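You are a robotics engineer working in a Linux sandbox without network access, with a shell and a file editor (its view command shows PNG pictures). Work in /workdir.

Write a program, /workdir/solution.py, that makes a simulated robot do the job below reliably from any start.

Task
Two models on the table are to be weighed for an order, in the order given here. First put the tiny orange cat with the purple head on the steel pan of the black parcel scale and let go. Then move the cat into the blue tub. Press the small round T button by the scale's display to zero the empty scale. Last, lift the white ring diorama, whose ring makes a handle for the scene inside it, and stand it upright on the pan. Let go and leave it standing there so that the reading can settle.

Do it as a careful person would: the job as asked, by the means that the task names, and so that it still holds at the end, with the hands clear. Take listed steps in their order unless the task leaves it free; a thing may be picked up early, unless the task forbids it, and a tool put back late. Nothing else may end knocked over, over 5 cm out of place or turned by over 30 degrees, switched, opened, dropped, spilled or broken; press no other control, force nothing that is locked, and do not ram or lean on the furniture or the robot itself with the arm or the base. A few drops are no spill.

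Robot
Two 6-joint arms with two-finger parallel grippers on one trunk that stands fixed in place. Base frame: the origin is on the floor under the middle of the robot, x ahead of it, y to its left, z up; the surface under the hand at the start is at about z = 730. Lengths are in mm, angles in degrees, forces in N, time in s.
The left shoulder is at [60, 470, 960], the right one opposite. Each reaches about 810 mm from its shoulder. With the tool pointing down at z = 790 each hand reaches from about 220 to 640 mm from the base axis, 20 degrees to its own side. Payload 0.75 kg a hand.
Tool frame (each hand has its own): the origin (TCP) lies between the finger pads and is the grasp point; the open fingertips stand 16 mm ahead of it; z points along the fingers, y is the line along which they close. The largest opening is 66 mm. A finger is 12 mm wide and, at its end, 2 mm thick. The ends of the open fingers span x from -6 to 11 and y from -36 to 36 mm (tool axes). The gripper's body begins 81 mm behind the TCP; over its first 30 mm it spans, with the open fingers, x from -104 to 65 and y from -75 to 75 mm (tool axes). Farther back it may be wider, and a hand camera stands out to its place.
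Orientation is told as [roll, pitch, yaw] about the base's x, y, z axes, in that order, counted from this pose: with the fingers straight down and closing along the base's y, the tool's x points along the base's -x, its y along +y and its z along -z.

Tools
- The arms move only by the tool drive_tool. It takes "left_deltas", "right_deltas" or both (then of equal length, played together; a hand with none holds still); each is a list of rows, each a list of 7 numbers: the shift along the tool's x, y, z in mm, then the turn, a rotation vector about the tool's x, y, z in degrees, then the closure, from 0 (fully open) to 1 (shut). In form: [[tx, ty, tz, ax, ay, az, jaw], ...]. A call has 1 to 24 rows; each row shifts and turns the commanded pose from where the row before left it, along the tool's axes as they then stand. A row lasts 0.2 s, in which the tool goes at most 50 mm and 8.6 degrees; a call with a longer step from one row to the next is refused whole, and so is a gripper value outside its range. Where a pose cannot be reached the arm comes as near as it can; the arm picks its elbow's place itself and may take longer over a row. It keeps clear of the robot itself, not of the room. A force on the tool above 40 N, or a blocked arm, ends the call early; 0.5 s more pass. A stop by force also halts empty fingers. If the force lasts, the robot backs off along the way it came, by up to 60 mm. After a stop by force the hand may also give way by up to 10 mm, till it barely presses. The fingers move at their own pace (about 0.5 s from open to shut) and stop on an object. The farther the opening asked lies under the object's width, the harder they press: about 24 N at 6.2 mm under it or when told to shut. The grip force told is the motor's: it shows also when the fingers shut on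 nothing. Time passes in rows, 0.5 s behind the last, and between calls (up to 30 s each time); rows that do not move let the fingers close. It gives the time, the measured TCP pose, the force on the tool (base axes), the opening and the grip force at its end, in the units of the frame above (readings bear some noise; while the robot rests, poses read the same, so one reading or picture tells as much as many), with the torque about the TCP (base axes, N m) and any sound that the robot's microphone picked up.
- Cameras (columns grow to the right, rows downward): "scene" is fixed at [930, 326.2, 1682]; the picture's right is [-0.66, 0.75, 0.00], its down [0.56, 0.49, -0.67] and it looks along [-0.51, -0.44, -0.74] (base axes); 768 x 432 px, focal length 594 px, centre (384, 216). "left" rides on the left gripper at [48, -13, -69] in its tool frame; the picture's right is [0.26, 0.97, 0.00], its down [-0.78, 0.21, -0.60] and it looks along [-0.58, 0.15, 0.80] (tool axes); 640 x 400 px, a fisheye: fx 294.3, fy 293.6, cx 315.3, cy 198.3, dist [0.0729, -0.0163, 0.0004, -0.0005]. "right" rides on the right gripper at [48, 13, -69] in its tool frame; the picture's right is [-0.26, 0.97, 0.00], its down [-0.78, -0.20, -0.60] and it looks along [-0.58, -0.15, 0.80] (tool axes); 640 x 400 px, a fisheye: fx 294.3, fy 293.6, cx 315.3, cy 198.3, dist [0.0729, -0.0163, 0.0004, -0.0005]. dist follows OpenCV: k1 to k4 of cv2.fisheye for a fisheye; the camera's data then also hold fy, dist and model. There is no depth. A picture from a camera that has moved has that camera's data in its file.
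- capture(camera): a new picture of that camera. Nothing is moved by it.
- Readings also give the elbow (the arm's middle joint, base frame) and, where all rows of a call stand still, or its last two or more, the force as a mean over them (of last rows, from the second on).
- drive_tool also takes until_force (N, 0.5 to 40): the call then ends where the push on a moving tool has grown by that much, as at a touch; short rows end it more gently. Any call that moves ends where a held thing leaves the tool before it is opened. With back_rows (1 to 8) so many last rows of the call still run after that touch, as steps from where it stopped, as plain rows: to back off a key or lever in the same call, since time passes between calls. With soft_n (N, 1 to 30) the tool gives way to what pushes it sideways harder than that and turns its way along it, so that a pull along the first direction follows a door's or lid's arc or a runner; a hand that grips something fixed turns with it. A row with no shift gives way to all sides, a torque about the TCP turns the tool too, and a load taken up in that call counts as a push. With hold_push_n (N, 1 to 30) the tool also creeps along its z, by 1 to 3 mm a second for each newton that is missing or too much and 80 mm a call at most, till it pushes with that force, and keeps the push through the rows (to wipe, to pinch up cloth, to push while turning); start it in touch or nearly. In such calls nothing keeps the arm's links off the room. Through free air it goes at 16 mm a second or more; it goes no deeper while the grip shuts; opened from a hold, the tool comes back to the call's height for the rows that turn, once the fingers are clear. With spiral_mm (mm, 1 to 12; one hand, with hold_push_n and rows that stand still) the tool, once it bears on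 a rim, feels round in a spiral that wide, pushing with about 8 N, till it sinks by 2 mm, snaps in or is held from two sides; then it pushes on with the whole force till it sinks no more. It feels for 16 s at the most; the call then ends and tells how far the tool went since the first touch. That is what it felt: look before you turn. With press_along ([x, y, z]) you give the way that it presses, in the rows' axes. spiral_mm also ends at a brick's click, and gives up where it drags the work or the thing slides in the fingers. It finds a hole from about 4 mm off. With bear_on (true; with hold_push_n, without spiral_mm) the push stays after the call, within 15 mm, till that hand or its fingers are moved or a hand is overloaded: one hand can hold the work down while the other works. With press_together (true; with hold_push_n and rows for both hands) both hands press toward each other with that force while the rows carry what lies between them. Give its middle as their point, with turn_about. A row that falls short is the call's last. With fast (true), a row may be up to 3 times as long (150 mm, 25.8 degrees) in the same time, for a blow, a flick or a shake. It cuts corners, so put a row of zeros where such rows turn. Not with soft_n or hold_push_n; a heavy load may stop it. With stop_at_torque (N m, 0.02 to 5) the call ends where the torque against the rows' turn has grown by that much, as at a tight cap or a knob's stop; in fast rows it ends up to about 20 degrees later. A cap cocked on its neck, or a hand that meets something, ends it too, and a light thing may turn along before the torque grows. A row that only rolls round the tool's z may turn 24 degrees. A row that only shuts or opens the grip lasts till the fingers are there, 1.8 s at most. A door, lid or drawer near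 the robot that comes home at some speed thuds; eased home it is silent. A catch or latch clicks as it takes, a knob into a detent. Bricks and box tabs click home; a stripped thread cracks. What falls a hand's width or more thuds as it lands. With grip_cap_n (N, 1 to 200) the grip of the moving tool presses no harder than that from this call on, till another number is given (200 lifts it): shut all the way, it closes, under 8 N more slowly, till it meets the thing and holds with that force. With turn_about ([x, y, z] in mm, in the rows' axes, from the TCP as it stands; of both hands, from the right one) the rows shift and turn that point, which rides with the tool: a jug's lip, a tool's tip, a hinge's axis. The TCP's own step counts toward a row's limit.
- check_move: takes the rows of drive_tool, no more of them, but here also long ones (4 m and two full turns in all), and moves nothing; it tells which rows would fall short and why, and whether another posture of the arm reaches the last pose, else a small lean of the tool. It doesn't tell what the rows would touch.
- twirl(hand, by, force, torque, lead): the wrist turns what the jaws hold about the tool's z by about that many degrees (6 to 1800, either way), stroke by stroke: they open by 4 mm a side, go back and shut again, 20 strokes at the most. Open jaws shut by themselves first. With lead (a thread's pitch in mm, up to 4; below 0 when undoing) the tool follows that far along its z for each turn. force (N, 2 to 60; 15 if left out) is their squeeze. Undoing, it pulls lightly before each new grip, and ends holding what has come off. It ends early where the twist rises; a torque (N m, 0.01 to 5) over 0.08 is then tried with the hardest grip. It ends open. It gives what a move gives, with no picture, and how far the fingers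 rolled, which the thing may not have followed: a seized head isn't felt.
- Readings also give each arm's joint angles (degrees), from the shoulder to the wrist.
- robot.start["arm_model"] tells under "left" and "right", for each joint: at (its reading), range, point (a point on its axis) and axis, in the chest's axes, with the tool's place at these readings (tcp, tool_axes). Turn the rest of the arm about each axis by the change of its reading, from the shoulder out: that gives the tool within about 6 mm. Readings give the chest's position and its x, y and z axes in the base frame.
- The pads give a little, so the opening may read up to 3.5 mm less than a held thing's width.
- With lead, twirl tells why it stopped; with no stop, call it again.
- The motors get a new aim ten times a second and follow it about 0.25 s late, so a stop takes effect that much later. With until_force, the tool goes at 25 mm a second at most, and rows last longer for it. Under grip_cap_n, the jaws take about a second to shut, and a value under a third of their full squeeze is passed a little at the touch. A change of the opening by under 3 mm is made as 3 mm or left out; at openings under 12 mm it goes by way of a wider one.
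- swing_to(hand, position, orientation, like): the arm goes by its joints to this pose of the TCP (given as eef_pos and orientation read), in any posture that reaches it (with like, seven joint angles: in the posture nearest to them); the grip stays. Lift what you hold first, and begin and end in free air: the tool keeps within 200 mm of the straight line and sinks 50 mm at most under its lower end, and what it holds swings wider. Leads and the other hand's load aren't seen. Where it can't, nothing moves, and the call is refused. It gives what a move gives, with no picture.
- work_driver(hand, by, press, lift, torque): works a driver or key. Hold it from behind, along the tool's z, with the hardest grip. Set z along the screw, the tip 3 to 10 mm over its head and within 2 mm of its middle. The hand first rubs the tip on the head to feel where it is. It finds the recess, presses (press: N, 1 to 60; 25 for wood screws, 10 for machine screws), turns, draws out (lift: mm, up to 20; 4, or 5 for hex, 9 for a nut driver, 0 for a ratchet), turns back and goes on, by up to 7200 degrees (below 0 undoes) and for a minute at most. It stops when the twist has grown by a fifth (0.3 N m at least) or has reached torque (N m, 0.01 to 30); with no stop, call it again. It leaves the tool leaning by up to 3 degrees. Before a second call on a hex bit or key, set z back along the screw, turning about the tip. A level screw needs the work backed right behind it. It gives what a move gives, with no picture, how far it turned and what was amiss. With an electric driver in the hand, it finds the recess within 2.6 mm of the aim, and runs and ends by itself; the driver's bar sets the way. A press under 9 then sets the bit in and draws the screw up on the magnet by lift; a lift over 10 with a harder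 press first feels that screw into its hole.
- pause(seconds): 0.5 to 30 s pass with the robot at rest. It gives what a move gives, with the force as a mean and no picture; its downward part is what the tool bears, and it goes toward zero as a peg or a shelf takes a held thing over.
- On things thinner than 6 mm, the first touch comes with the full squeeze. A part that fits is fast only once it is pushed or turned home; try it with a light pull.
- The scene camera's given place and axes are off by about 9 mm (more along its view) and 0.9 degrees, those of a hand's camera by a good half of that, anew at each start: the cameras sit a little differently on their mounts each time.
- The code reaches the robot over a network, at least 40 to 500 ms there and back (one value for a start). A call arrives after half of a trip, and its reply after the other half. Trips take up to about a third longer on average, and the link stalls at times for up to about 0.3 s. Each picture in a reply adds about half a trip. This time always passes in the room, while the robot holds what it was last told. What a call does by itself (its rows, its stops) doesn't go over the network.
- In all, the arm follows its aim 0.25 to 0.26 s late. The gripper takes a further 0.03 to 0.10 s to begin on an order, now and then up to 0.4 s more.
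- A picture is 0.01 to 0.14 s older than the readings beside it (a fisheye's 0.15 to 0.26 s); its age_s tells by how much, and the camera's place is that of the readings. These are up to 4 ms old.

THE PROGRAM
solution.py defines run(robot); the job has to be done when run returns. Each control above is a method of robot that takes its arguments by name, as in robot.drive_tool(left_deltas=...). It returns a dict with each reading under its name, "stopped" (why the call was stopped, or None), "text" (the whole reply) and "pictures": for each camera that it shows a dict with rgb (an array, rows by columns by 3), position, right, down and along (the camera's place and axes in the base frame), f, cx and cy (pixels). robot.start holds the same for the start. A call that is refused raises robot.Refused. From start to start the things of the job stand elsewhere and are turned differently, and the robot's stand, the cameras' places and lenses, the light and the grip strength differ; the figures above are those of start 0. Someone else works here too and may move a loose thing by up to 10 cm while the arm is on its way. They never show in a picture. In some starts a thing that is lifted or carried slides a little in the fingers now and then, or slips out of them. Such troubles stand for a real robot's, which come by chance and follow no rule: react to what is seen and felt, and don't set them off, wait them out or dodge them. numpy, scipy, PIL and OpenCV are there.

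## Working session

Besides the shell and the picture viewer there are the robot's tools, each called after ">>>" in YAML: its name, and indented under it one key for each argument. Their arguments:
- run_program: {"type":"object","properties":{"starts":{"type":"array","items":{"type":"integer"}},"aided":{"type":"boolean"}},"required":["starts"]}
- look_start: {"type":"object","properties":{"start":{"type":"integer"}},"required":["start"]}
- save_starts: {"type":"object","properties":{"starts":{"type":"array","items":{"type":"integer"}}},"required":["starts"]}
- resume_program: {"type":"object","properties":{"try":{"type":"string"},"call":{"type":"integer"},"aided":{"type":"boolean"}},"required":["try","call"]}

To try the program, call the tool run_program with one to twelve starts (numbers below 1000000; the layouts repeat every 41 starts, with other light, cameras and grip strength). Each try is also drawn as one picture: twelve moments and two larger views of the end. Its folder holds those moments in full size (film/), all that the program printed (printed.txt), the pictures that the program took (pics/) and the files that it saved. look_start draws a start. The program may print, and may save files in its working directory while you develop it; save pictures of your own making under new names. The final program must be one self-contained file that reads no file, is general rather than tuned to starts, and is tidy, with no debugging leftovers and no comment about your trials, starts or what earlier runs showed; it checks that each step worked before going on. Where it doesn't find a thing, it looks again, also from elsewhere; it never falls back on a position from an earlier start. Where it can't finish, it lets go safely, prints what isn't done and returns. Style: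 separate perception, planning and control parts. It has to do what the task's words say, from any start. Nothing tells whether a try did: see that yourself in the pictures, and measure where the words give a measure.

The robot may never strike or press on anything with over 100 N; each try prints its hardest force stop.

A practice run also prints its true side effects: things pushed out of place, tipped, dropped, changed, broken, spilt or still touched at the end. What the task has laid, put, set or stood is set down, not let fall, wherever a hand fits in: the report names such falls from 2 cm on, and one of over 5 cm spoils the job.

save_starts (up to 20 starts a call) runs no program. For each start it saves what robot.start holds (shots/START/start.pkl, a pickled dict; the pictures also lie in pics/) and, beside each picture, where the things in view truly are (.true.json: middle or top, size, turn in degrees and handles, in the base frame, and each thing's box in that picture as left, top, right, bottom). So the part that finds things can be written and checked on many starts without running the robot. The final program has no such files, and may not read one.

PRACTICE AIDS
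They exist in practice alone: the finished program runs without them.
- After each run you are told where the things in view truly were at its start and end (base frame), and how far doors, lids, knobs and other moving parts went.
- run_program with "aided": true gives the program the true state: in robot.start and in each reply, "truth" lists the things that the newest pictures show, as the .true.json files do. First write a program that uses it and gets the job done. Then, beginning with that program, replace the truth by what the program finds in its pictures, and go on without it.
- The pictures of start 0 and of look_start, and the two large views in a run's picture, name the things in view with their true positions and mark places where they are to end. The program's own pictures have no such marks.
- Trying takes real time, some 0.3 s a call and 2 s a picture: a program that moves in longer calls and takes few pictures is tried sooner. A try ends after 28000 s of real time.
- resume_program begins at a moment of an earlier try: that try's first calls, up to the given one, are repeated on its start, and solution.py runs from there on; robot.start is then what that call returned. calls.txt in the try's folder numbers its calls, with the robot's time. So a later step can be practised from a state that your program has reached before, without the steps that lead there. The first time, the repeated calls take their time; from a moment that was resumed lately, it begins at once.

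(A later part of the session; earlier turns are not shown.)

```bash
cd /workdir && ls && ls src dev && cat dev/build.sh && wc -l src/*.py && grep -n "least_squares" src/*.py
```

```text
dev
lib.py
pics
runs
shots
solution.py
src
start0
dev:
L.pkl
S.pkl
X0.pkl
a.png
b.png
build.sh
c1.py
c10.py
c11.py
c12.py
c13.py
c14.py
c15.py
c16.py
c17.py
c18.py
c2.py
c3.py
c4.py
c5.py
c6.py
c7.py
c8.py
c9.py
collect.py
crop.py
ed.py
exp1.py
exp2.py
f1.py
geo.py
inject.py
k1.py
k10.py
k11.py
k12.py
k13.py
k14.py
k15.py
k15.txt
k2.py
k3.py
k4.py
k5.py
k6.py
k7.py
k8.py
k9.py
lay.py
lg.py
m1.png
m7.png
mont.py
p1.py
p2.py
p3.py
p3a.txt
p3b.txt
p4.py
rec.py
rp.py
show.py
t1.py
t2.py
t3.py
tab.py
tubs_t4.pkl
tubs_t7.pkl
v1.py

src:
a_geometry.py
b_pictures.py
c_perception.py
d_planning.py
e_control.py
f_job.py
cd /workdir; cat src/*.py > lib.py; cp lib.py solution.py
[ "$1" = final ] || cat dev/rec.py >> solution.py
  177 src/a_geometry.py
  309 src/b_pictures.py
  436 src/c_perception.py
  567 src/d_planning.py
  142 src/e_control.py
  314 src/f_job.py
 1945 total
src/a_geometry.py:11:from scipy.optimize import least_squares
```

```bash
cd /workdir && sed -i '/from scipy.optimize import least_squares/d' src/a_geometry.py && sh dev/build.sh final && python3 -c "import solution" && cat src/a_geometry.py src/b_pictures.py
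```

```text
"""Weigh two models: cat onto the scale, cat into the tub, zero the scale, ring onto the scale.

Parts: geometry (kinematics, shapes), perception (pictures to poses), planning (grasps and
paths), control (moving the arms) and the job itself. Lengths are in mm, angles in radians.
"""
from collections import namedtuple

import cv2
import numpy as np
from scipy import ndimage
from scipy.sparse.csgraph import dijkstra
from scipy.spatial.transform import Rotation

# ======================================================================================
# Geometry
# ======================================================================================

SIDES = ("left", "right")
DEG = np.pi / 180
UP = np.array([0.0, 0.0, 1.0])
TOOL_DOWN = np.diag([-1.0, 1.0, -1.0])
TABLE_Z = 730.0
FULL_OPENING = 66.0


def rot_about(axis, angle):
    """Rotation matrices about coordinate axis 0, 1 or 2, for an array of angles."""
    angle = np.asarray(angle, float)
    i, j = (axis + 1) % 3, (axis + 2) % 3
    rot = np.zeros(angle.shape + (3, 3))
    rot[..., axis, axis] = 1
    rot[..., i, i] = rot[..., j, j] = np.cos(angle)
    rot[..., j, i] = np.sin(angle)
    rot[..., i, j] = -np.sin(angle)
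    return rot


def rot_y(angle):
    return rot_about(1, angle)


def rot_z(angle):
    return rot_about(2, angle)


def rot_of_vector(vector):
    return Rotation.from_rotvec(vector).as_matrix()


def vector_of_rot(rot):
    return Rotation.from_matrix(rot).as_rotvec()


def nearest_rotation(matrix):
    u, _, vt = np.linalg.svd(matrix)
    return u @ vt


def unit(vectors):
    vectors = np.asarray(vectors, float)
    return vectors / (np.linalg.norm(vectors, axis=-1, keepdims=True) + 1e-12)


def wrap(angle, period=2 * np.pi):
    return (angle + period / 2) % period - period / 2


def grid_of(*axes):
    """All combinations of the given values, one combination a row."""
    return np.stack(np.meshgrid(*axes, indexing="ij"), -1).reshape(-1, len(axes)).astype(float)


class Pose(namedtuple("Pose", "rot pos")):
    """A rigid placement, or an array of them."""

    def __matmul__(self, other):
        return Pose(self.rot @ other.rot, (self.rot @ other.pos[..., None])[..., 0] + self.pos)

    def inverse(self):
        back = np.swapaxes(self.rot, -1, -2)
        return Pose(back, -(back @ self.pos[..., None])[..., 0])

    def apply(self, points):
        return points @ np.swapaxes(self.rot, -1, -2) + self.pos[..., None, :]

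    def shifted(self, offset):
        return Pose(self.rot, self.pos + offset)

    def backed(self, distance):
        """The pose drawn back along its own z."""
        return self.shifted(-distance * self.rot[..., 2])

    def pick(self, index):
        return Pose(self.rot[index], self.pos[index])

    @property
    def yaw(self):
        return np.arctan2(self.rot[..., 1, 0], self.rot[..., 0, 0])


def standing(place):
    """The pose of an upright thing from (x, y, z, yaw)."""
    place = np.asarray(place, float)
    return Pose(rot_z(place[..., 3]), place[..., :3])


def nudge(six):
    """A pose from a rotation vector and a shift."""
    return Pose(rot_of_vector(six[:3]), np.asarray(six[3:], float))


def tool_reading(reply, side):
    turn = Rotation.from_euler("xyz", reply[side + "_orientation"], degrees=True)
    return Pose(turn.as_matrix() @ TOOL_DOWN, np.array(reply[side + "_eef_pos"], float))


class Chain:
    """Kinematics of one arm: waist, shoulder, elbow, forearm roll, wrist pitch, wrist roll."""

    USED_JOINTS = [0, 1, 3, 4, 5, 6]
    LIMIT_MARGIN = 5 * DEG
    LEAST_ELBOW_BEND = 15 * DEG
    WRIST_BEND = (8 * DEG, 110 * DEG)

    def __init__(self, model, chest):
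        point, axis, at, span = (np.array(model[key], float)[self.USED_JOINTS]
                                 for key in ("point", "axis", "at", "range"))
        tool = Pose(nearest_rotation(np.array(model["tool_axes"]).T), np.array(model["tcp"]) + chest)
        self.shoulder = point[1] + chest
        self.upper = np.linalg.norm(point[2] - point[1])
        self.fore = np.linalg.norm(point[4] - point[2])
        self.hand = np.linalg.norm(tool.pos - chest - point[4])
        q = self.solve(tool, 1)
        self.sign = np.sign((self.joint_axes(q) * axis).sum(1))
        self.zero = q - self.sign * at * DEG
        ends = np.sort(self.zero[:, None] + self.sign[:, None] * span * DEG, axis=1)
        self.low, self.high = ends[:, 0] + self.LIMIT_MARGIN, ends[:, 1] - self.LIMIT_MARGIN
        self.low[2], self.high[4] = self.LEAST_ELBOW_BEND, self.WRIST_BEND[1]

    def angles(self, reading):
        return self.zero + self.sign * np.array(reading, float)[self.USED_JOINTS] * DEG

    def links(self, q):
        """Poses of the forearm (at the elbow), the wrist link (at the wrist) and the tool."""
        waist = rot_z(q[..., 0])
        elbow = self.shoulder + self.upper * (waist @ rot_y(q[..., 1]))[..., 2]
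        fore = waist @ rot_y(q[..., 1] + q[..., 2]) @ rot_z(q[..., 3])
        wrist = elbow + self.fore * fore[..., 2]
        bent = fore @ rot_y(q[..., 4])
        tool = Pose(bent @ rot_z(q[..., 5]), wrist + self.hand * bent[..., 2])
        return Pose(fore, elbow), Pose(bent, wrist), tool

    def tool(self, q):
        return self.links(q)[2]

    def joint_axes(self, q):
        fore, bent, _ = self.links(q)
        level = rot_z(q[0])[:, 1]
        return np.array([UP, level, level, fore.rot[:, 2], fore.rot[:, 1], bent.rot[:, 2]])

    def solve(self, tool, bend):
        """Joint angles for tool poses, with the wrist bent to the side that `bend` (+1 or -1) names."""
        reach = tool.pos - self.hand * tool.rot[..., 2] - self.shoulder
        waist = np.arctan2(reach[..., 1], reach[..., 0])
        cosine = ((reach ** 2).sum(-1) - self.upper ** 2 - self.fore ** 2) / (2 * self.upper * self.fore)
        elbow = np.arccos(np.clip(cosine, -1, 1))
        shoulder = (np.arctan2(np.hypot(reach[..., 0], reach[..., 1]), reach[..., 2])
                    - np.arctan2(self.fore * np.sin(elbow), self.upper + self.fore * np.cos(elbow)))
        rest = np.swapaxes(rot_z(waist) @ rot_y(shoulder + elbow), -1, -2) @ tool.rot
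        return np.stack([waist, shoulder, elbow, np.arctan2(bend * rest[..., 1, 2], bend * rest[..., 0, 2]),
                         bend * np.arccos(np.clip(rest[..., 2, 2], -1, 1)),
                         np.arctan2(bend * rest[..., 2, 1], -bend * rest[..., 2, 0])], -1)

    def slack(self, q):
        """How far the joints are from their limits and from a straight wrist (below 0: no good)."""
        return np.minimum(np.minimum(q - self.low, self.high - q).min(-1), np.abs(q[..., 4]) - self.WRIST_BEND[0])

# ======================================================================================
# Perception: pictures and the outlines of the things
# ======================================================================================

def whiteness(r, g, b):
    dimmest, brightest = np.minimum(np.minimum(r, g), b), np.maximum(np.maximum(r, g), b)
    return 1.8 * np.minimum(dimmest, 100) * dimmest / (brightest + 1) + 0.4 * dimmest


# Colour measures in which a thing stands out from the wooden top, whatever the exposure.
CHANNELS = {
    "dark": lambda r, g, b: b - 2 * r,
    "bright": lambda r, g, b: g,
    "black": lambda r, g, b: -r,
    "white": whiteness,
    "blue": lambda r, g, b: b - r,
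}


class Picture:
    """One picture with its lens, the camera's pose as read and, on a hand, the arm's state."""

    def __init__(self, camera, data, q=None, opening=None):
        self.camera, self.q, self.opening = camera, q, opening
        self.rgb = np.asarray(data["rgb"])
        axes = np.stack([data["right"], data["down"], data["along"]], 1)
        self.read_pose = Pose(nearest_rotation(axes), np.array(data["position"], float))
        self.focal = np.array([data["f"], data.get("fy", data["f"])])
        self.centre = np.array([data["cx"], data["cy"]])
        self.fisheye = np.array(data["dist"]) if data.get("model") == "fisheye" else None
        self.hidden = np.zeros(self.rgb.shape[:2], np.uint8)
        self._channels = {}

    def channel(self, name):
        if name not in self._channels:
            smooth = cv2.GaussianBlur(self.rgb.astype(np.float32), (0, 0), 0.7)
            self._channels[name] = CHANNELS[name](*cv2.split(smooth))
        return self._channels[name]

    def _stretch(self, angle):
        return 1 + np.polyval(np.append(self.fisheye[::-1], 0), angle ** 2)

    def project(self, points):
        """Pixels of points that are given in the camera's frame."""
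        side = np.hypot(points[..., 0], points[..., 1]) + 1e-9
        if self.fisheye is None:
            gain = 1 / np.maximum(points[..., 2], 1e-3)
        else:
            angle = np.minimum(np.arctan2(side, points[..., 2]), 1.5)
            gain = angle * self._stretch(angle) / side
        return points[..., :2] * gain[..., None] * self.focal + self.centre

    def rays(self, pixels):
        """Unit directions in the camera's frame."""
        flat = (np.asarray(pixels, float) - self.centre) / self.focal
        radius = np.linalg.norm(flat, axis=-1, keepdims=True) + 1e-9
        angle = np.arctan(radius)
        if self.fisheye is not None:
            for _ in range(10):
                angle = radius / self._stretch(angle)
        return np.concatenate([flat / radius * np.sin(angle), np.cos(angle)], -1)

    @staticmethod
    def nearest(image, pixels):
        col = np.clip(pixels[..., 0] + 0.5, 0, image.shape[1] - 1).astype(int)
        row = np.clip(pixels[..., 1] + 0.5, 0, image.shape[0] - 1).astype(int)
        return image[row, col]

    def inside(self, pixels):
        size = np.array(self.rgb.shape[1::-1])
        framed = ((pixels > 2) & (pixels < size - 3)).all(-1)
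        if self.fisheye is not None:
            framed &= np.linalg.norm(pixels - self.centre, axis=-1) < 0.53 * size[0]
        return framed

    def shows(self, pixels):
        return self.inside(pixels) & (self.nearest(self.hidden, pixels) == 0)

    def hide(self, points, grow=3):
        """Marks the part of the picture that a convex body covers (points in the camera's frame)."""
        hull = cv2.convexHull(np.clip(self.project(points), -5000, 5000).astype(np.int32))
        cv2.fillConvexPoly(self.hidden, hull, 1)
        cv2.polylines(self.hidden, [hull], True, 1, 2 * grow + 1)


class Edges(namedtuple("Edges", "point along face_a face_b outward channel")):
    """Points on a thing's edges. An edge shows as an outline where just one of its faces is seen;
    there its colour measure drops in the outward direction."""

    @staticmethod
    def of(point, along, face_a, face_b, channel, outward=None):
        outward = np.add(face_a, face_b) if outward is None else outward
        vectors = [np.broadcast_to(unit(v), point.shape) for v in (along, face_a, face_b, outward)]
        return Edges(point, *vectors, np.full(len(point), channel, object))

    @staticmethod
    def join(parts):
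        return Edges(*(np.concatenate(column) for column in zip(*parts)))

    def pick(self, index):
        return Edges(*(column[index] for column in self))

    def on_outline(self, eye):
        """Which points lie on the outline, for eyes (..., 3) in the thing's frame."""
        sees = [eye @ face.T > (self.point * face).sum(1) for face in (self.face_a, self.face_b)]
        return sees[0] != sees[1]


def rounded_rectangle(half_x, half_y, radius, spacing, z=0.0):
    """Points on a level rounded rectangle, and their outward normals."""
    points, normals = [], []
    for quarter, (ahead, aside) in enumerate([(half_x, half_y), (half_y, half_x)] * 2):
        count = max(2, round(2 * (aside - radius) / spacing))
        run = (np.arange(count) + 0.5) / count * 2 - 1
        bend = np.array([22.5, 67.5] if radius else []) * DEG
        corner = np.stack([np.cos(bend), np.sin(bend), 0 * bend], 1)
        turn = rot_z(quarter * np.pi / 2)
        points += [grid_of([ahead], run * (aside - radius), [z]) @ turn.T,
                   (corner * radius + [ahead - radius, aside - radius, z]) @ turn.T]
        normals += [np.tile(turn[:, 0], (count, 1)), corner @ turn.T]
    return np.vstack(points), np.vstack(normals)


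def marking(points, normals, channel):
    """The border of something printed on a level face."""
    return Edges.of(points, np.cross(UP, normals), UP, -UP, channel, normals)


# The scale's frame: origin on the table under its middle, x from the display to the far end.
SCALE_HALF = np.array([110.0, 85.0])
SCALE_HEIGHT, SCALE_PLATE, SCALE_CORNER = 18.0, 4.0, 20.5
PAN_MIDDLE = np.array([18.0, 0.0, SCALE_HEIGHT])
PAN_HALF = np.array([70.0, 73.0])
DISPLAY_MIDDLE = np.array([-86.0, 0.0, 20.0])
DISPLAY_HALF = np.array([12.3, 30.3])
BUTTON_TOP = np.array([-86.0, -55.0, 21.0])
BUTTON_RADIUS = 8.7

# The ring's frame: origin on the table under its middle, y along its axis.
RING_RADIUS, RING_HALF_WIDTH, RING_WALL = 95.0, 22.0, 8.0
RING_MIDDLE = np.array([0.0, 0.0, 103.0])
RING_FOOT_HALF = np.array([55.0, 32.0, 4.0])

# The tub's frame: origin on the table under its middle, y along its length.
TUB_HALF = np.array([90.0, 125.0])
TUB_HEIGHT, TUB_TAPER, TUB_CORNER, TUB_FLOOR = 80.0, 8.0, 14.0, 4.0

# A finger, in the tool's frame: its tip edge and how its sides flare with the distance from the tip.
FINGER_TIP_Z = 16.0
FINGER_TIP_X = (-0.6, 9.15)
FINGER_FLARE_X = (-0.363, 0.2)
FINGER_TIP_THICKNESS = 2.15
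FINGER_FLARE_Y = (0.1, 0.433)


def scale_edges():
    """The plate's lower edge is used only from nearly above: from the side it merges with its shadow."""
    top, normal = rounded_rectangle(*SCALE_HALF, SCALE_CORNER, 9.0, SCALE_HEIGHT)
    display, facing = rounded_rectangle(*DISPLAY_HALF, 0.0, 5.0)
    around = rot_z(np.arange(12) * np.pi / 6)[..., 0]
    along = np.cross(UP, normal)
    return Edges.join([Edges.of(top, along, UP, normal, "dark"),
                       Edges.of(top - SCALE_PLATE * UP, along, normal - 0.3 * UP, normal, "dark"),
                       marking(display + DISPLAY_MIDDLE, facing, "bright"),
                       marking(around * BUTTON_RADIUS + BUTTON_TOP, around, "bright")])


def ring_edges():
    """The band's lower part is left out where it would be seen against the white foot."""
    step, axis = 5 * DEG, np.array([0.0, 1.0, 0.0])
    angle = np.arange(-140 * DEG, 141 * DEG, step)
    radial, before, after = (rot_y(angle + shift)[..., 2] for shift in (0, -step / 2, step / 2))
    band = RING_MIDDLE + RING_RADIUS * radial
    rims = [Edges.of(band + side * RING_HALF_WIDTH * axis, np.cross(axis, radial), radial, side * axis, "white")
            for side in (-1, 1)]
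    horizons = [Edges.of(band + across * RING_HALF_WIDTH * axis, axis, before, after, "white")
                .pick(np.abs(angle) < 105 * DEG) for across in np.linspace(-0.8, 0.8, 5)]
    return Edges.join(rims + horizons)


def tub_edges():
    top, normal = rounded_rectangle(*TUB_HALF, TUB_CORNER, 12.0, TUB_HEIGHT)
    wall, along = normal * TUB_HEIGHT - UP * TUB_TAPER, np.cross(UP, normal)
    return Edges.join([Edges.of(top, along, UP, unit(wall), "blue"),
                       Edges.of(top - TUB_HEIGHT * UP - TUB_TAPER * normal, along, -UP, unit(wall), "blue")])


def finger_line(side, opening, depth, front, outer):
    """Points on one of a finger's four long edges, at these distances from its tip."""
    depth = np.asarray(depth, float)
    across = opening / 2 + outer * FINGER_TIP_THICKNESS + FINGER_FLARE_Y[outer] * depth
    return np.stack([FINGER_TIP_X[front] + FINGER_FLARE_X[front] * depth, side * across, FINGER_TIP_Z - depth], -1)


def finger_hulls(opening):
    """Convex pieces that make up the two fingers, each as points along its edges."""
    hulls = []
    for side in (-1, 1):
        hulls.append(np.vstack([finger_line(side, opening, np.linspace(0, 90, 10), front, outer)
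                                for front in (0, 1) for outer in (0, 1)]))
        knuckle = grid_of([5, 27], [6, 20, 34], [-29, -45, -70])
        hulls.append((knuckle + [0, opening / 2, 0]) * [1, side, 1])
    return hulls


def finger_edges(opening):
    """The fingers' outline as a hand's own camera sees it."""
    parts, to_camera = [], np.array([1.0, 0.0, -1.0])
    for side in (-1, 1):
        ends = [finger_line(side, opening, 0, front, 0) for front in (0, 1)]
        lines = [(np.linspace(*ends, 7)[1:-1], [0, -side, 1]),
                 (finger_line(side, opening, np.linspace(3, 50, 14), 0, 0), [-1, -side, 0]),
                 (finger_line(side, opening, np.linspace(3, 36, 12), 1, 1), [1, 0.3 * side, 0.3])]
        parts += [Edges.of(line, line[-1] - line[0], to_camera, -to_camera, "black", outward)
                  for line, outward in lines]
    return Edges.join(parts)


# ======================================================================================
# Perception: fitting an outline to a picture
# ======================================================================================

Match = namedtuple("Match", "point pixel normal found")


def match_edges(picture, edges, pose, reach, least_step=25.0):
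    """Looks across each outline point, `reach` pixels either way, for the step in its colour measure."""
    edges = edges.pick(edges.on_outline(pose.inverse().pos))
    pixel, ahead, beside = (picture.project(pose.apply(edges.point + 0.1 * shift))
                            for shift in (0, edges.along, edges.outward))
    normal = unit((ahead - pixel)[:, ::-1] * [1, -1])
    normal *= np.where(((beside - pixel) * normal).sum(1) < 0, -1, 1)[:, None]
    offsets = np.arange(-reach - 1.5, reach + 1.6, 0.25)
    probes = pixel[:, None] + normal[:, None] * offsets[:, None]
    profile = np.zeros(probes.shape[:2])
    for name in set(edges.channel):
        rows = edges.channel == name
        profile[rows] = ndimage.map_coordinates(picture.channel(name), probes[rows].T[::-1], order=1, mode="nearest").T
    step = (profile[:, :-10] - profile[:, 10:]) * picture.shows(probes[:, 5:-5])
    best = (step * (1 - 0.3 * (offsets[5:-5] / reach) ** 2)).argmax(1)
    found = (step[np.arange(len(best)), best] > least_step) & (best > 0) & (best < step.shape[1] - 1)
    seen = picture.shows(pixel)
    return Match(edges.point[seen], (pixel + normal * offsets[best + 5, None])[seen], normal[seen], found[seen])


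def misfit(picture, match, pose):
    return ((picture.project(pose.apply(match.point)) - match.pixel) * match.normal).sum(1)


def misfit_slopes(picture, match, pose):
    """How the misfits change with a small turn and shift in the camera's frame."""
    points = pose.apply(match.point)
    moved = picture.project(points[:, None] + 0.01 * np.eye(3)) - picture.project(points)[:, None]
    gradient = (moved * match.normal[:, None]).sum(2) / 0.01
    return np.hstack([np.cross(points, gradient), gradient])


Fit = namedtuple("Fit", "pose support seen slopes misfits")


def fit_outline(picture, edges, guess, spread, reaches):
    """Refines a thing's pose in the camera's frame. `spread` says how far it may turn and shift
    about its own origin. The support is the share of the outline in view that the picture confirms."""
    pose = guess
    for reach in reaches:
        match = match_edges(picture, edges, pose, reach)
        width = max(reach / 4, 0.6)
        for _ in range(4):
            error = misfit(picture, match, pose)
            weight = match.found / np.sqrt(1 + (error / width) ** 2) / width
            lever = np.cross(pose.pos, pose.rot.T).T
            own = np.block([[pose.rot, np.zeros((3, 3))], [lever, pose.rot]])
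            away = guess.inverse() @ pose
            system = np.vstack([misfit_slopes(picture, match, pose) @ own * weight[:, None], np.diag(1 / spread)])
            target = np.concatenate([error * weight, np.append(vector_of_rot(away.rot), away.pos) / spread])
            pose = pose @ nudge(-np.linalg.lstsq(system, target, rcond=None)[0])
    error = misfit(picture, match, pose)
    good = match.found & (np.abs(error) < 1.3)
    whole = max(edges.on_outline(pose.inverse().pos).sum(), 1)
    return Fit(pose, good.sum() / max(len(good), 1), len(good) / whole,
               misfit_slopes(picture, match, pose)[good], error[good])


def outline_score(picture, edges, poses, probe):
    """For many poses: how well the colour drops from `probe` mm inside the outline to as far outside."""
    active = edges.on_outline(poses.inverse().pos)
    inner, outer = (picture.project(poses.apply(edges.point + side * probe * edges.outward)) for side in (-1, 1))
    step = np.zeros(active.shape)
    for name in set(edges.channel):
        cols, image = edges.channel == name, picture.channel(name)
        step[:, cols] = picture.nearest(image, inner[:, cols]) - picture.nearest(image, outer[:, cols])
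    usable = active & picture.shows(inner) & picture.shows(outer)
    merit = np.clip(step / 50, -0.5, 1) - 0.25
    return (merit * usable).sum(1) / np.maximum(active.sum(1), 1)


def search_outline(picture, edges, poses, probe, keep):
    """The best few of many poses in the camera's frame, no two of them alike."""
    scores = np.concatenate([outline_score(picture, edges, poses.pick(slice(i, i + 3000)), probe)
                             for i in range(0, len(poses.pos), 3000)] + [np.zeros(0)])
    best = []
    while len(best) < keep and scores.size and scores.max() > 0.03:
        top = poses.pick(scores.argmax())
        best.append(top)
        alike = np.abs((poses.rot[:, :, 0] * top.rot[:, 0]).sum(1)) > np.cos(25 * DEG)
        scores[alike & (np.linalg.norm(poses.pos - top.pos, axis=1) < 30)] = 0
    return best
```

```bash
cd /workdir && cat src/c_perception.py
```

```text
# ======================================================================================
# Perception: the cat
# ======================================================================================

CAT_BELLY_HEIGHT, CAT_HEAD_HEIGHT, CAT_HEIGHT = 10.0, 32.0, 40.0
WORK_AREA = np.array([[200.0, -520.0], [900.0, 420.0]])
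CatSpot = namedtuple("CatSpot", "pixels pixels_per_mm")


def in_work_area(points):
    return ((points[..., :2] > WORK_AREA[0]) & (points[..., :2] < WORK_AREA[1])).all(-1)


def on_level(picture, camera, pixels, level):
    """Where the rays through some pixels meet a level plane (far away if they don't)."""
    rays = picture.rays(pixels) @ camera.rot.T
    return camera.pos + rays * ((camera.pos[2] - level) / np.maximum(-rays[..., 2], 1e-3))[..., None]


def hull_middle(mask):
    points = np.argwhere(mask)[:, ::-1].astype(np.float32)
    moments = cv2.moments(cv2.convexHull(points))
    return np.array([moments["m10"], moments["m01"]]) / moments["m00"] if moments["m00"] else points.mean(0)


def spot_cats(picture, camera, level):
    """Purple blobs of a head's size that touch an orange blob of a body's size: their pixels (belly, head).
    `level` tells the height of the surface under a point."""
    r, g, b = cv2.split(cv2.GaussianBlur(picture.rgb.astype(np.float32), (0, 0), 0.6))
    purple = (b - g > 0.24 * b + 6) & (r - g > 0.05 * b) & (b > 0.9 * r)
    orange = (r - g > 0.3 * r + 6) & (r - b > 0.5 * r + 6) & (g > 0.22 * r) & (g > 0.9 * b)
    heads, bodies = ndimage.label(purple)[0], ndimage.label(orange)[0]
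    spots = []
    for label in np.flatnonzero(np.bincount(heads.ravel())[1:] >= 8) + 1:
        head = heads == label
        pixel = hull_middle(head)
        point = on_level(picture, camera, pixel, TABLE_Z + SCALE_HEIGHT + CAT_HEAD_HEIGHT)
        point = on_level(picture, camera, pixel, level(point) + CAT_HEAD_HEIGHT)
        scale = picture.focal[0] / np.linalg.norm(point - camera.pos)
        if not (in_work_area(point) and 45 < head.sum() / scale ** 2 < 330):
            continue
        distance = ndimage.distance_transform_edt(~head) / scale
        neck = np.bincount(bodies[orange & (distance < 3 + 2 / scale)], minlength=1).argmax()
        body = orange & (bodies == neck) & (distance < 32)
        whole = np.argwhere(head | body)[:, ::-1]
        if 110 < body.sum() / scale ** 2 < 750 and picture.shows(whole).mean() > 0.97:
            spots.append(CatSpot(np.array([hull_middle(body), pixel]), scale))
    return spots


# ======================================================================================
# Perception: one estimate of the things' places and of the arms' and cameras' errors
# ======================================================================================

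Offsets = namedtuple("Offsets", "joints base")

# An arm's errors: six joints, the base's shift, the hand camera's turn and shift on its mount.
ARM_SPREAD = np.array([1.5 * DEG] * 3 + [3 * DEG] * 3 + [5, 5, 4] + [0.4 * DEG] * 3 + [4, 4, 8])
ARM_DRIFT = np.array([0.06 * DEG] * 3 + [0.15 * DEG] * 3 + [0.4] * 3 + [0] * 6)
SCENE_SPREAD = np.array([1 * DEG] * 3 + [9, 9, 18])
SIGHTING_NOISE = np.array([0.12 * DEG] * 3 + [0.5] * 3)
SURPRISE = 45.0


class Belief:
    """An iterated Kalman filter. A thing is (x, y, z, yaw); the cat is its belly and its head."""

    SIZES = {"left": 15, "right": 15, "scene": 6, "scale": 4, "ring": 4, "tub": 4, "cat": 6}

    def __init__(self, chains, mounts):
        self.chains, self.mounts = chains, mounts
        ends = np.cumsum(list(self.SIZES.values()))
        self.block = {name: np.arange(end - size, end) for (name, size), end in zip(self.SIZES.items(), ends)}
        self.mean, self.cov, self.known = np.zeros(ends[-1]), np.zeros((ends[-1],) * 2), set()
        for name, spread in (("left", ARM_SPREAD), ("right", ARM_SPREAD), ("scene", SCENE_SPREAD)):
            self.reset(name, 0, spread)

    def __getitem__(self, name):
        return self.mean[self.block[name]]

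    def reset(self, name, mean, spread):
        index = self.block[name]
        self.mean[index] = mean
        self.cov[index, :] = self.cov[:, index] = 0
        self.cov[index, index] = np.square(spread)
        self.known.add(name)

    def loosen(self, name, spread):
        index = self.block[name]
        self.cov[index, index] += np.square(spread)

    def offsets(self, side):
        return Offsets(self[side][:6], self[side][6:9])

    def mount(self, side, state=None):
        """The hand camera's pose in the tool's frame."""
        return self.mounts[side] @ nudge((self.mean if state is None else state)[self.block[side][9:]])

    def camera(self, picture, state=None):
        errors = (self.mean if state is None else state)[self.block[picture.camera]]
        if picture.camera == "scene":
            return picture.read_pose @ nudge(errors)
        true, read = (self.chains[picture.camera].tool(picture.q + error) for error in (errors[:6], 0))
        return true.shifted(errors[6:9]) @ read.inverse() @ picture.read_pose @ nudge(errors[9:])

    def absorb(self, residual, names, afresh=None):
        """Takes in a measurement, given as its residual in standard deviations, unless it is too
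        surprising. With `afresh` (mean, spread) the last of the names starts over from there."""
        before = self.mean.copy(), self.cov.copy(), set(self.known)
        if afresh:
            self.reset(names[-1], *afresh)
        state, index = self.mean.copy(), np.concatenate([self.block[name] for name in names])
        for _ in range(4):
            error = residual(state)
            slopes = np.zeros((len(error), len(state)))
            slopes[:, index] = np.transpose([residual(state + step) - error
                                             for step in 1e-5 * np.eye(len(state))[index]]) / 1e-5
            error = error + slopes @ (self.mean - state)
            expected = slopes @ self.cov @ slopes.T + np.eye(len(error))
            gain = np.linalg.solve(expected, slopes @ self.cov).T
            state = self.mean - gain @ error
        if error @ np.linalg.solve(expected, error) > SURPRISE:
            self.mean, self.cov, self.known = before
            return False
        self.mean, self.cov = state, self.cov - gain @ expected @ gain.T
        return True


def fit_residual(fit, predict, edge_noise=0.4):
    """An outline fit as a measurement of the pose in the camera's frame that `predict` gives."""
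    weight = 1 / (edge_noise * np.sqrt(max(1, len(fit.misfits) / 20)))
    factor = np.linalg.qr(np.column_stack([fit.slopes, fit.misfits]) * weight, mode="r")[:6]
    noise = np.eye(6) + (factor[:, :6] * SIGHTING_NOISE ** 2) @ factor[:, :6].T
    factor = np.linalg.solve(np.linalg.cholesky(noise), factor)
    back = fit.pose.inverse()

    def residual(state):
        change = predict(state) @ back
        return factor @ np.concatenate([vector_of_rot(change.rot), change.pos, [1]])
    return residual


# ======================================================================================
# Perception: a map of the table and of what else stands on it
# ======================================================================================

class Ground:
    """Cells that nearly all pictures show as something other than table or background are clutter."""

    CELL = 6.0
    CORNER = np.array([*WORK_AREA[0], TABLE_Z + 3])
    SHAPE = (117, 157, 34)

    def __init__(self):
        self.cells = self.CORNER + self.CELL * grid_of(*map(np.arange, self.SHAPE))
        self.empty, self.filled = np.zeros(self.SHAPE, int), np.zeros(self.SHAPE, int)
        self.wooden, self.vacant = np.zeros(self.SHAPE[:2], int), np.zeros(self.SHAPE, bool)
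        self.clutter_gap = np.full(self.SHAPE, 999.0)
        self._set_table(ndimage.binary_erosion(np.ones(self.SHAPE[:2]), iterations=20))

    def _set_table(self, table):
        self.table_gap = (ndimage.distance_transform_edt(~table) - ndimage.distance_transform_edt(table)) * self.CELL
        self.near_edge = self.CORNER[0] + self.CELL * table.any(1).argmax()

    @staticmethod
    def classify(picture):
        """Masks of the wooden top and of other things on it, or None if the picture is washed out."""
        r, g, b = cv2.split(cv2.GaussianBlur(picture.rgb.astype(np.float32), (0, 0), 0.8) + 1)
        green, blue = g / r, b / r
        likely = (r > 90) & (np.abs(green - 0.87) < 0.13) & (np.abs(blue - 0.62) < 0.24)
        if likely.mean() < 0.05 or (r[likely] > 252).mean() > 0.35:
            return None
        green, blue = green - np.median(green[likely]), blue - np.median(blue[likely])
        wood = (np.abs(green - 0.35 * blue) < 0.07) & (blue > -0.22) & (blue < 0.15) & (r > 60)
        brightest, dimmest = np.maximum(np.maximum(r, g), b), np.minimum(np.minimum(r, g), b)
        grey = (brightest - dimmest < 14 + 0.12 * brightest) & (brightest < 0.62 * np.median(r[likely]))
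        other = cv2.morphologyEx((~(wood | grey | (b > r) & (g > r))).astype(np.uint8), cv2.MORPH_OPEN, np.ones((3, 3)))
        return wood, cv2.dilate(other, np.ones((5, 5))) > 0

    def add(self, picture, camera):
        masks = self.classify(picture)
        if masks is not None:
            pixels = picture.project(camera.inverse().apply(self.cells)).reshape(self.SHAPE + (2,))
            shown, other = picture.shows(pixels), picture.nearest(masks[1], pixels)
            self.filled += shown & other
            self.empty += shown & ~other
            self.wooden += shown[..., 0] & picture.nearest(masks[0], pixels[:, :, 0])

    def vacate(self, pose, half):
        """Notes the box (half its width and length, its height) that a known thing fills: there is table
        under it and no clutter in it. Tells whether the map had clutter there."""
        inside = (np.abs(pose.inverse().apply(self.cells)) < half).all(1).reshape(self.SHAPE)
        self.vacant |= inside
        return (self.clutter_gap[inside] < 0).any()

    def update(self):
        parts = ndimage.label((self.filled >= 3) & (self.filled > 3 * self.empty) & ~self.vacant)[0]
        standing_parts = np.flatnonzero(np.bincount(parts[:, :, :7].ravel())[1:] >= 12) + 1
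        clutter = np.isin(parts, standing_parts)
        self.clutter_gap = np.full(self.SHAPE, 999.0)
        if clutter.any():
            self.clutter_gap = (ndimage.distance_transform_edt(~clutter) - 0.5) * self.CELL
        wood = ndimage.binary_opening(self.wooden >= 2, iterations=2) | self.vacant[..., 0]
        if wood.any():
            hull = cv2.convexHull(np.argwhere(wood)[:, ::-1].astype(np.int32))
            self._set_table(cv2.fillConvexPoly(np.zeros(wood.shape, np.uint8), hull, 1) > 0)

    def _look_up(self, field, points):
        cell = ((points - self.CORNER) / self.CELL)[:, :field.ndim]
        within = np.clip(cell, 0, np.array(field.shape) - 1)
        return ndimage.map_coordinates(field, within.T, order=1), np.linalg.norm(cell - within, axis=1) * self.CELL

    def clutter_distance(self, points):
        return np.hypot(*self._look_up(self.clutter_gap, points))

    def beyond_table(self, points):
        """How far points lie outside the table's outline (below 0: inside)."""
        return sum(self._look_up(self.table_gap, points))


# ======================================================================================
# Perception: from pictures to what is known
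# ======================================================================================

OUTLINES = {"ring": ring_edges(), "tub": tub_edges(), "scale": scale_edges()}
HULLS = {"ring": np.vstack([OUTLINES["ring"].point, grid_of([-1, 1], [-1, 1], [0, 2]) * RING_FOOT_HALF]),
         "tub": OUTLINES["tub"].point, "scale": OUTLINES["scale"].point,
         "cat": grid_of([-16, 16], [-16, 16], [-6, CAT_HEIGHT])}
EDGE_NOISE = {"ring": 0.4, "tub": 1.0, "scale": 0.4}
FIT_SPREAD = np.array([0.05, 0.05, 0.05, 10, 10, 10])
FARTHEST_SHIFT = 140.0


class Sight:
    """Keeps the belief and the map up to date with the pictures that it is given."""

    def __init__(self, chains, mounts):
        self.belief, self.ground = Belief(chains, mounts), Ground()
        self.finger_fits = dict.fromkeys(SIDES, 0)
        self.postures, self.eyes = {}, {side: [] for side in SIDES}
        self.sightings = {name: [] for name in ("scale", "ring", "tub", "cat")}
        self.unmapped, self.vacated = [], {}

    def knows(self, name):
        return name in self.belief.known

    def forget(self, name):
        self.belief.known.discard(name)
        self.sightings[name] = []

    def expect(self, name, pose):
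        """A thing has been let go of at about this pose, but hasn't been seen there yet."""
        self.sightings[name] = []
        if name == "cat":
            belly_and_head = pose.apply(np.outer([CAT_BELLY_HEIGHT, CAT_HEAD_HEIGHT], UP))
            self.belief.reset(name, belly_and_head.ravel(), [6, 6, 1.5, 7, 7, 3])
        else:
            self.belief.reset(name, [*pose.pos, pose.yaw], [8, 8, 0.4, 5 * DEG])

    def places(self):
        return {name: self.pose(name) for name in filter(self.knows, self.sightings)}

    def moved_since(self, places):
        changes = {name: pose.inverse() @ self.pose(name) for name, pose in places.items() if self.knows(name)}
        return [name for name, change in changes.items()
                if np.linalg.norm(change.pos) > 14 or abs(change.yaw) > (25 if name == "cat" else 6) * DEG]

    def pose(self, name):
        """Where a thing stands. "head" is the point under the cat's head."""
        if name in OUTLINES:
            return standing(self.belief[name])
        belly, head = self.belief["cat"].reshape(2, 3)
        yaw = 0.0 if self.cat_is_upright() else np.arctan2(*(head - belly)[1::-1])
        return standing([*(head if name == "head" else belly)[:2], self.level(belly), yaw])

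    def cat_is_upright(self):
        belly, head = self.belief["cat"].reshape(2, 3)
        return unit(head - belly)[2] > 0.6

    def lies_within(self, points, name, half, middle=(0, 0)):
        if not self.knows(name):
            return np.zeros(np.shape(points)[:-1], bool)
        inside = self.pose(name).inverse().apply(np.atleast_2d(points))[:, :2] - middle
        return (np.abs(inside) < half).all(1).reshape(np.shape(points)[:-1])

    def level(self, points):
        """The height of the surface under points."""
        return (TABLE_Z + SCALE_HEIGHT * self.lies_within(points, "scale", SCALE_HALF)
                + TUB_FLOOR * self.lies_within(points, "tub", TUB_HALF))

    def digest(self, picture, held=None):
        """Learns from a picture and returns the names of the things seen in it."""
        if picture.camera in SIDES:
            self._allow_for_drift(picture)
            if held is None and picture.opening > 35 and self.finger_fits[picture.camera] < 3:
                self.finger_fits[picture.camera] += self._sight_fingers(picture)
            to_camera = self.belief.mount(picture.camera).inverse()
            for hull in finger_hulls(picture.opening):
                picture.hide(to_camera.apply(hull))
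            eye, earlier = self.belief.camera(picture).pos, self.eyes[picture.camera]
            if held is not None:
                picture.hide(to_camera.apply(held.outline))
            elif all(np.linalg.norm(eye - other) > 60 for other in earlier):
                self.unmapped.append(picture)
                earlier.append(eye)
        seen = []
        for name in ("scale", "ring", "tub", "scale", "cat"):
            if name not in seen and (held is None or held.name != name):
                if self._sight_cat(picture) if name == "cat" else self._sight_outline(picture, name):
                    seen.append(name)
                    self.sightings[name].append(picture.camera)
                if name == "ring" and self.knows("ring"):
                    self._hide(picture, "ring")
        return seen

    def mapped_ground(self):
        for picture in self.unmapped:
            for name in filter(self.knows, self.sightings):
                self._hide(picture, name)
            self.ground.add(picture, self.belief.camera(picture))
        outdated = bool(self.unmapped)
        for name, pose in self.places().items():
            if self.sightings[name] and not np.allclose(self.vacated.get(name, 0), pose.pos, atol=3):
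                outdated |= self.ground.vacate(pose, np.abs(HULLS[name]).max(0) + 4)
                self.vacated[name] = pose.pos
        if outdated:
            self.ground.update()
        self.unmapped = []
        return self.ground

    def _hide(self, picture, name):
        to_camera = self.belief.camera(picture).inverse()
        if name == "cat":
            around = unit(grid_of(*[[-1, 0, 1]] * 3))
            points = to_camera.apply(np.vstack([point + size * around for point, size
                                                in zip(self.belief["cat"].reshape(2, 3), (16, 11))]))
        else:
            points = (to_camera @ self.pose(name)).apply(HULLS[name])
        if (points[:, 2] > 0).any():
            picture.hide(points)

    def _allow_for_drift(self, picture):
        """An arm's errors change a little with its posture."""
        change = np.linalg.norm(picture.q - self.postures.get(picture.camera, picture.q))
        self.belief.loosen(picture.camera, ARM_DRIFT * np.sqrt(change / (30 * DEG)))
        self.postures[picture.camera] = picture.q

    def _sight_fingers(self, picture):
        side, edges = picture.camera, finger_edges(picture.opening)
        guess = self.belief.mounts[side].inverse()
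        shifts = grid_of(np.arange(-10, 11, 2), np.arange(-10, 11, 2), np.arange(-24, 25, 3))
        poses = Pose(np.broadcast_to(guess.rot, (len(shifts), 3, 3)), guess.pos + shifts)
        for best in search_outline(picture, edges, poses, 1.5, 1):
            fit = fit_outline(picture, edges, best, np.array([0.007] * 3 + [4] * 3), (8, 5, 3))
            if fit.support > 0.78:
                return self.belief.absorb(fit_residual(fit, lambda x: self.belief.mount(side, x).inverse()), [side])
        return False

    def _placed(self, name, places):
        """Poses for rows of (x, y, yaw), on whatever surface is there."""
        places = np.insert(places, 2, TABLE_Z, axis=1)
        if name == "ring":
            places[:, 2] = self.level(places[:, :3])
        return standing(places)

    def _search(self, picture, name, low, high):
        """The best fit of a thing that stands anywhere between two corners."""
        camera, edges = self.belief.camera(picture), OUTLINES[name]
        places = grid_of(np.arange(low[0], high[0], 15), np.arange(low[1], high[1], 15), np.arange(0, 180, 12) * DEG)
        poses = camera.inverse() @ self._placed(name, places)
        poses = poses.pick(picture.inside(picture.project(poses.pos + 40 * poses.rot[..., 2])))
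        turns = np.add.outer([0, 180] if name == "scale" else [0], [-8, -4, 0, 4, 8]).ravel() * DEG
        nearby = grid_of(np.arange(-15, 16, 5), np.arange(-15, 16, 5), turns)
        fits = []
        for rough in search_outline(picture, edges.pick(slice(None, None, 3)), poses, 10, 4):
            rough = camera @ rough
            poses = camera.inverse() @ self._placed(name, nearby + [*rough.pos[:2], rough.yaw])
            fits += [fit_outline(picture, edges, guess, FIT_SPREAD, (12, 7, 4, 2.5))
                     for guess in search_outline(picture, edges, poses, 4, 1)]
        return max(fits, key=lambda fit: (fit.support - 0.5) * fit.seen, default=None)

    def _sight_outline(self, picture, name):
        belief, edges = self.belief, OUTLINES[name]

        def absorb(fit, afresh=None, doubt=1):
            def predict(state):
                return belief.camera(picture, state).inverse() @ standing(state[belief.block[name]])
            return belief.absorb(fit_residual(fit, predict, doubt * EDGE_NOISE[name]), [picture.camera, name], afresh)

        corners = WORK_AREA
        if self.knows(name):
            guess = belief.camera(picture).inverse() @ self.pose(name)
            fit = fit_outline(picture, edges, guess, FIT_SPREAD, (12, 7, 4, 2.5))
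            if fit.support > 0.8 and fit.seen > 0.25 and len(fit.misfits) > 15 and absorb(fit):
                return True
            corners = belief[name][:2] + [[-FARTHEST_SHIFT], [FARTHEST_SHIFT]]
        fit = self._search(picture, name, *corners)
        if fit is None or fit.support < 0.8 or fit.seen < 0.6 or len(fit.misfits) < 25:
            return False
        found = belief.camera(picture) @ fit.pose
        if self.knows(name):
            if name != "scale" and np.cos(found.yaw - belief[name][3]) < 0:
                fit = fit._replace(pose=fit.pose @ standing([0, 0, 0, np.pi]))
                found = belief.camera(picture) @ fit.pose
            if absorb(fit) or absorb(fit, doubt=3):
                return True
            if fit.support < 0.9 and np.linalg.norm(found.pos - belief[name][:3]) < 20:
                return False
        place = self._placed(name, np.array([[*found.pos[:2], found.yaw]])).pos[0]
        return self._found_afresh(name, absorb(fit, ([*place, found.yaw], [60, 60, 0.4, 1])))

    def _sight_cat(self, picture):
        belief, camera = self.belief, self.belief.camera(picture)
        spots = spot_cats(picture, camera, self.level)
        if len(spots) != 1:
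            return False
        spot, = spots

        def residual(state):
            points = belief.camera(picture, state).inverse().apply(state[belief.block["cat"]].reshape(2, 3))
            return (picture.project(points) - spot.pixels).ravel() / (0.6 + 1.2 * spot.pixels_per_mm)

        if self.knows("cat") and belief.absorb(residual, [picture.camera, "cat"]):
            return True
        level = self.level(on_level(picture, camera, spot.pixels[0], TABLE_Z + SCALE_HEIGHT))
        heights = level + np.array([CAT_BELLY_HEIGHT, CAT_HEAD_HEIGHT - 6])
        points = on_level(picture, camera, spot.pixels, heights)
        afresh = (points.ravel(), [40, 40, 1.5, 40, 40, 12])
        return self._found_afresh("cat", belief.absorb(residual, [picture.camera, "cat"], afresh))

    def _found_afresh(self, name, found):
        if found:
            self.sightings[name] = []
        return found
```

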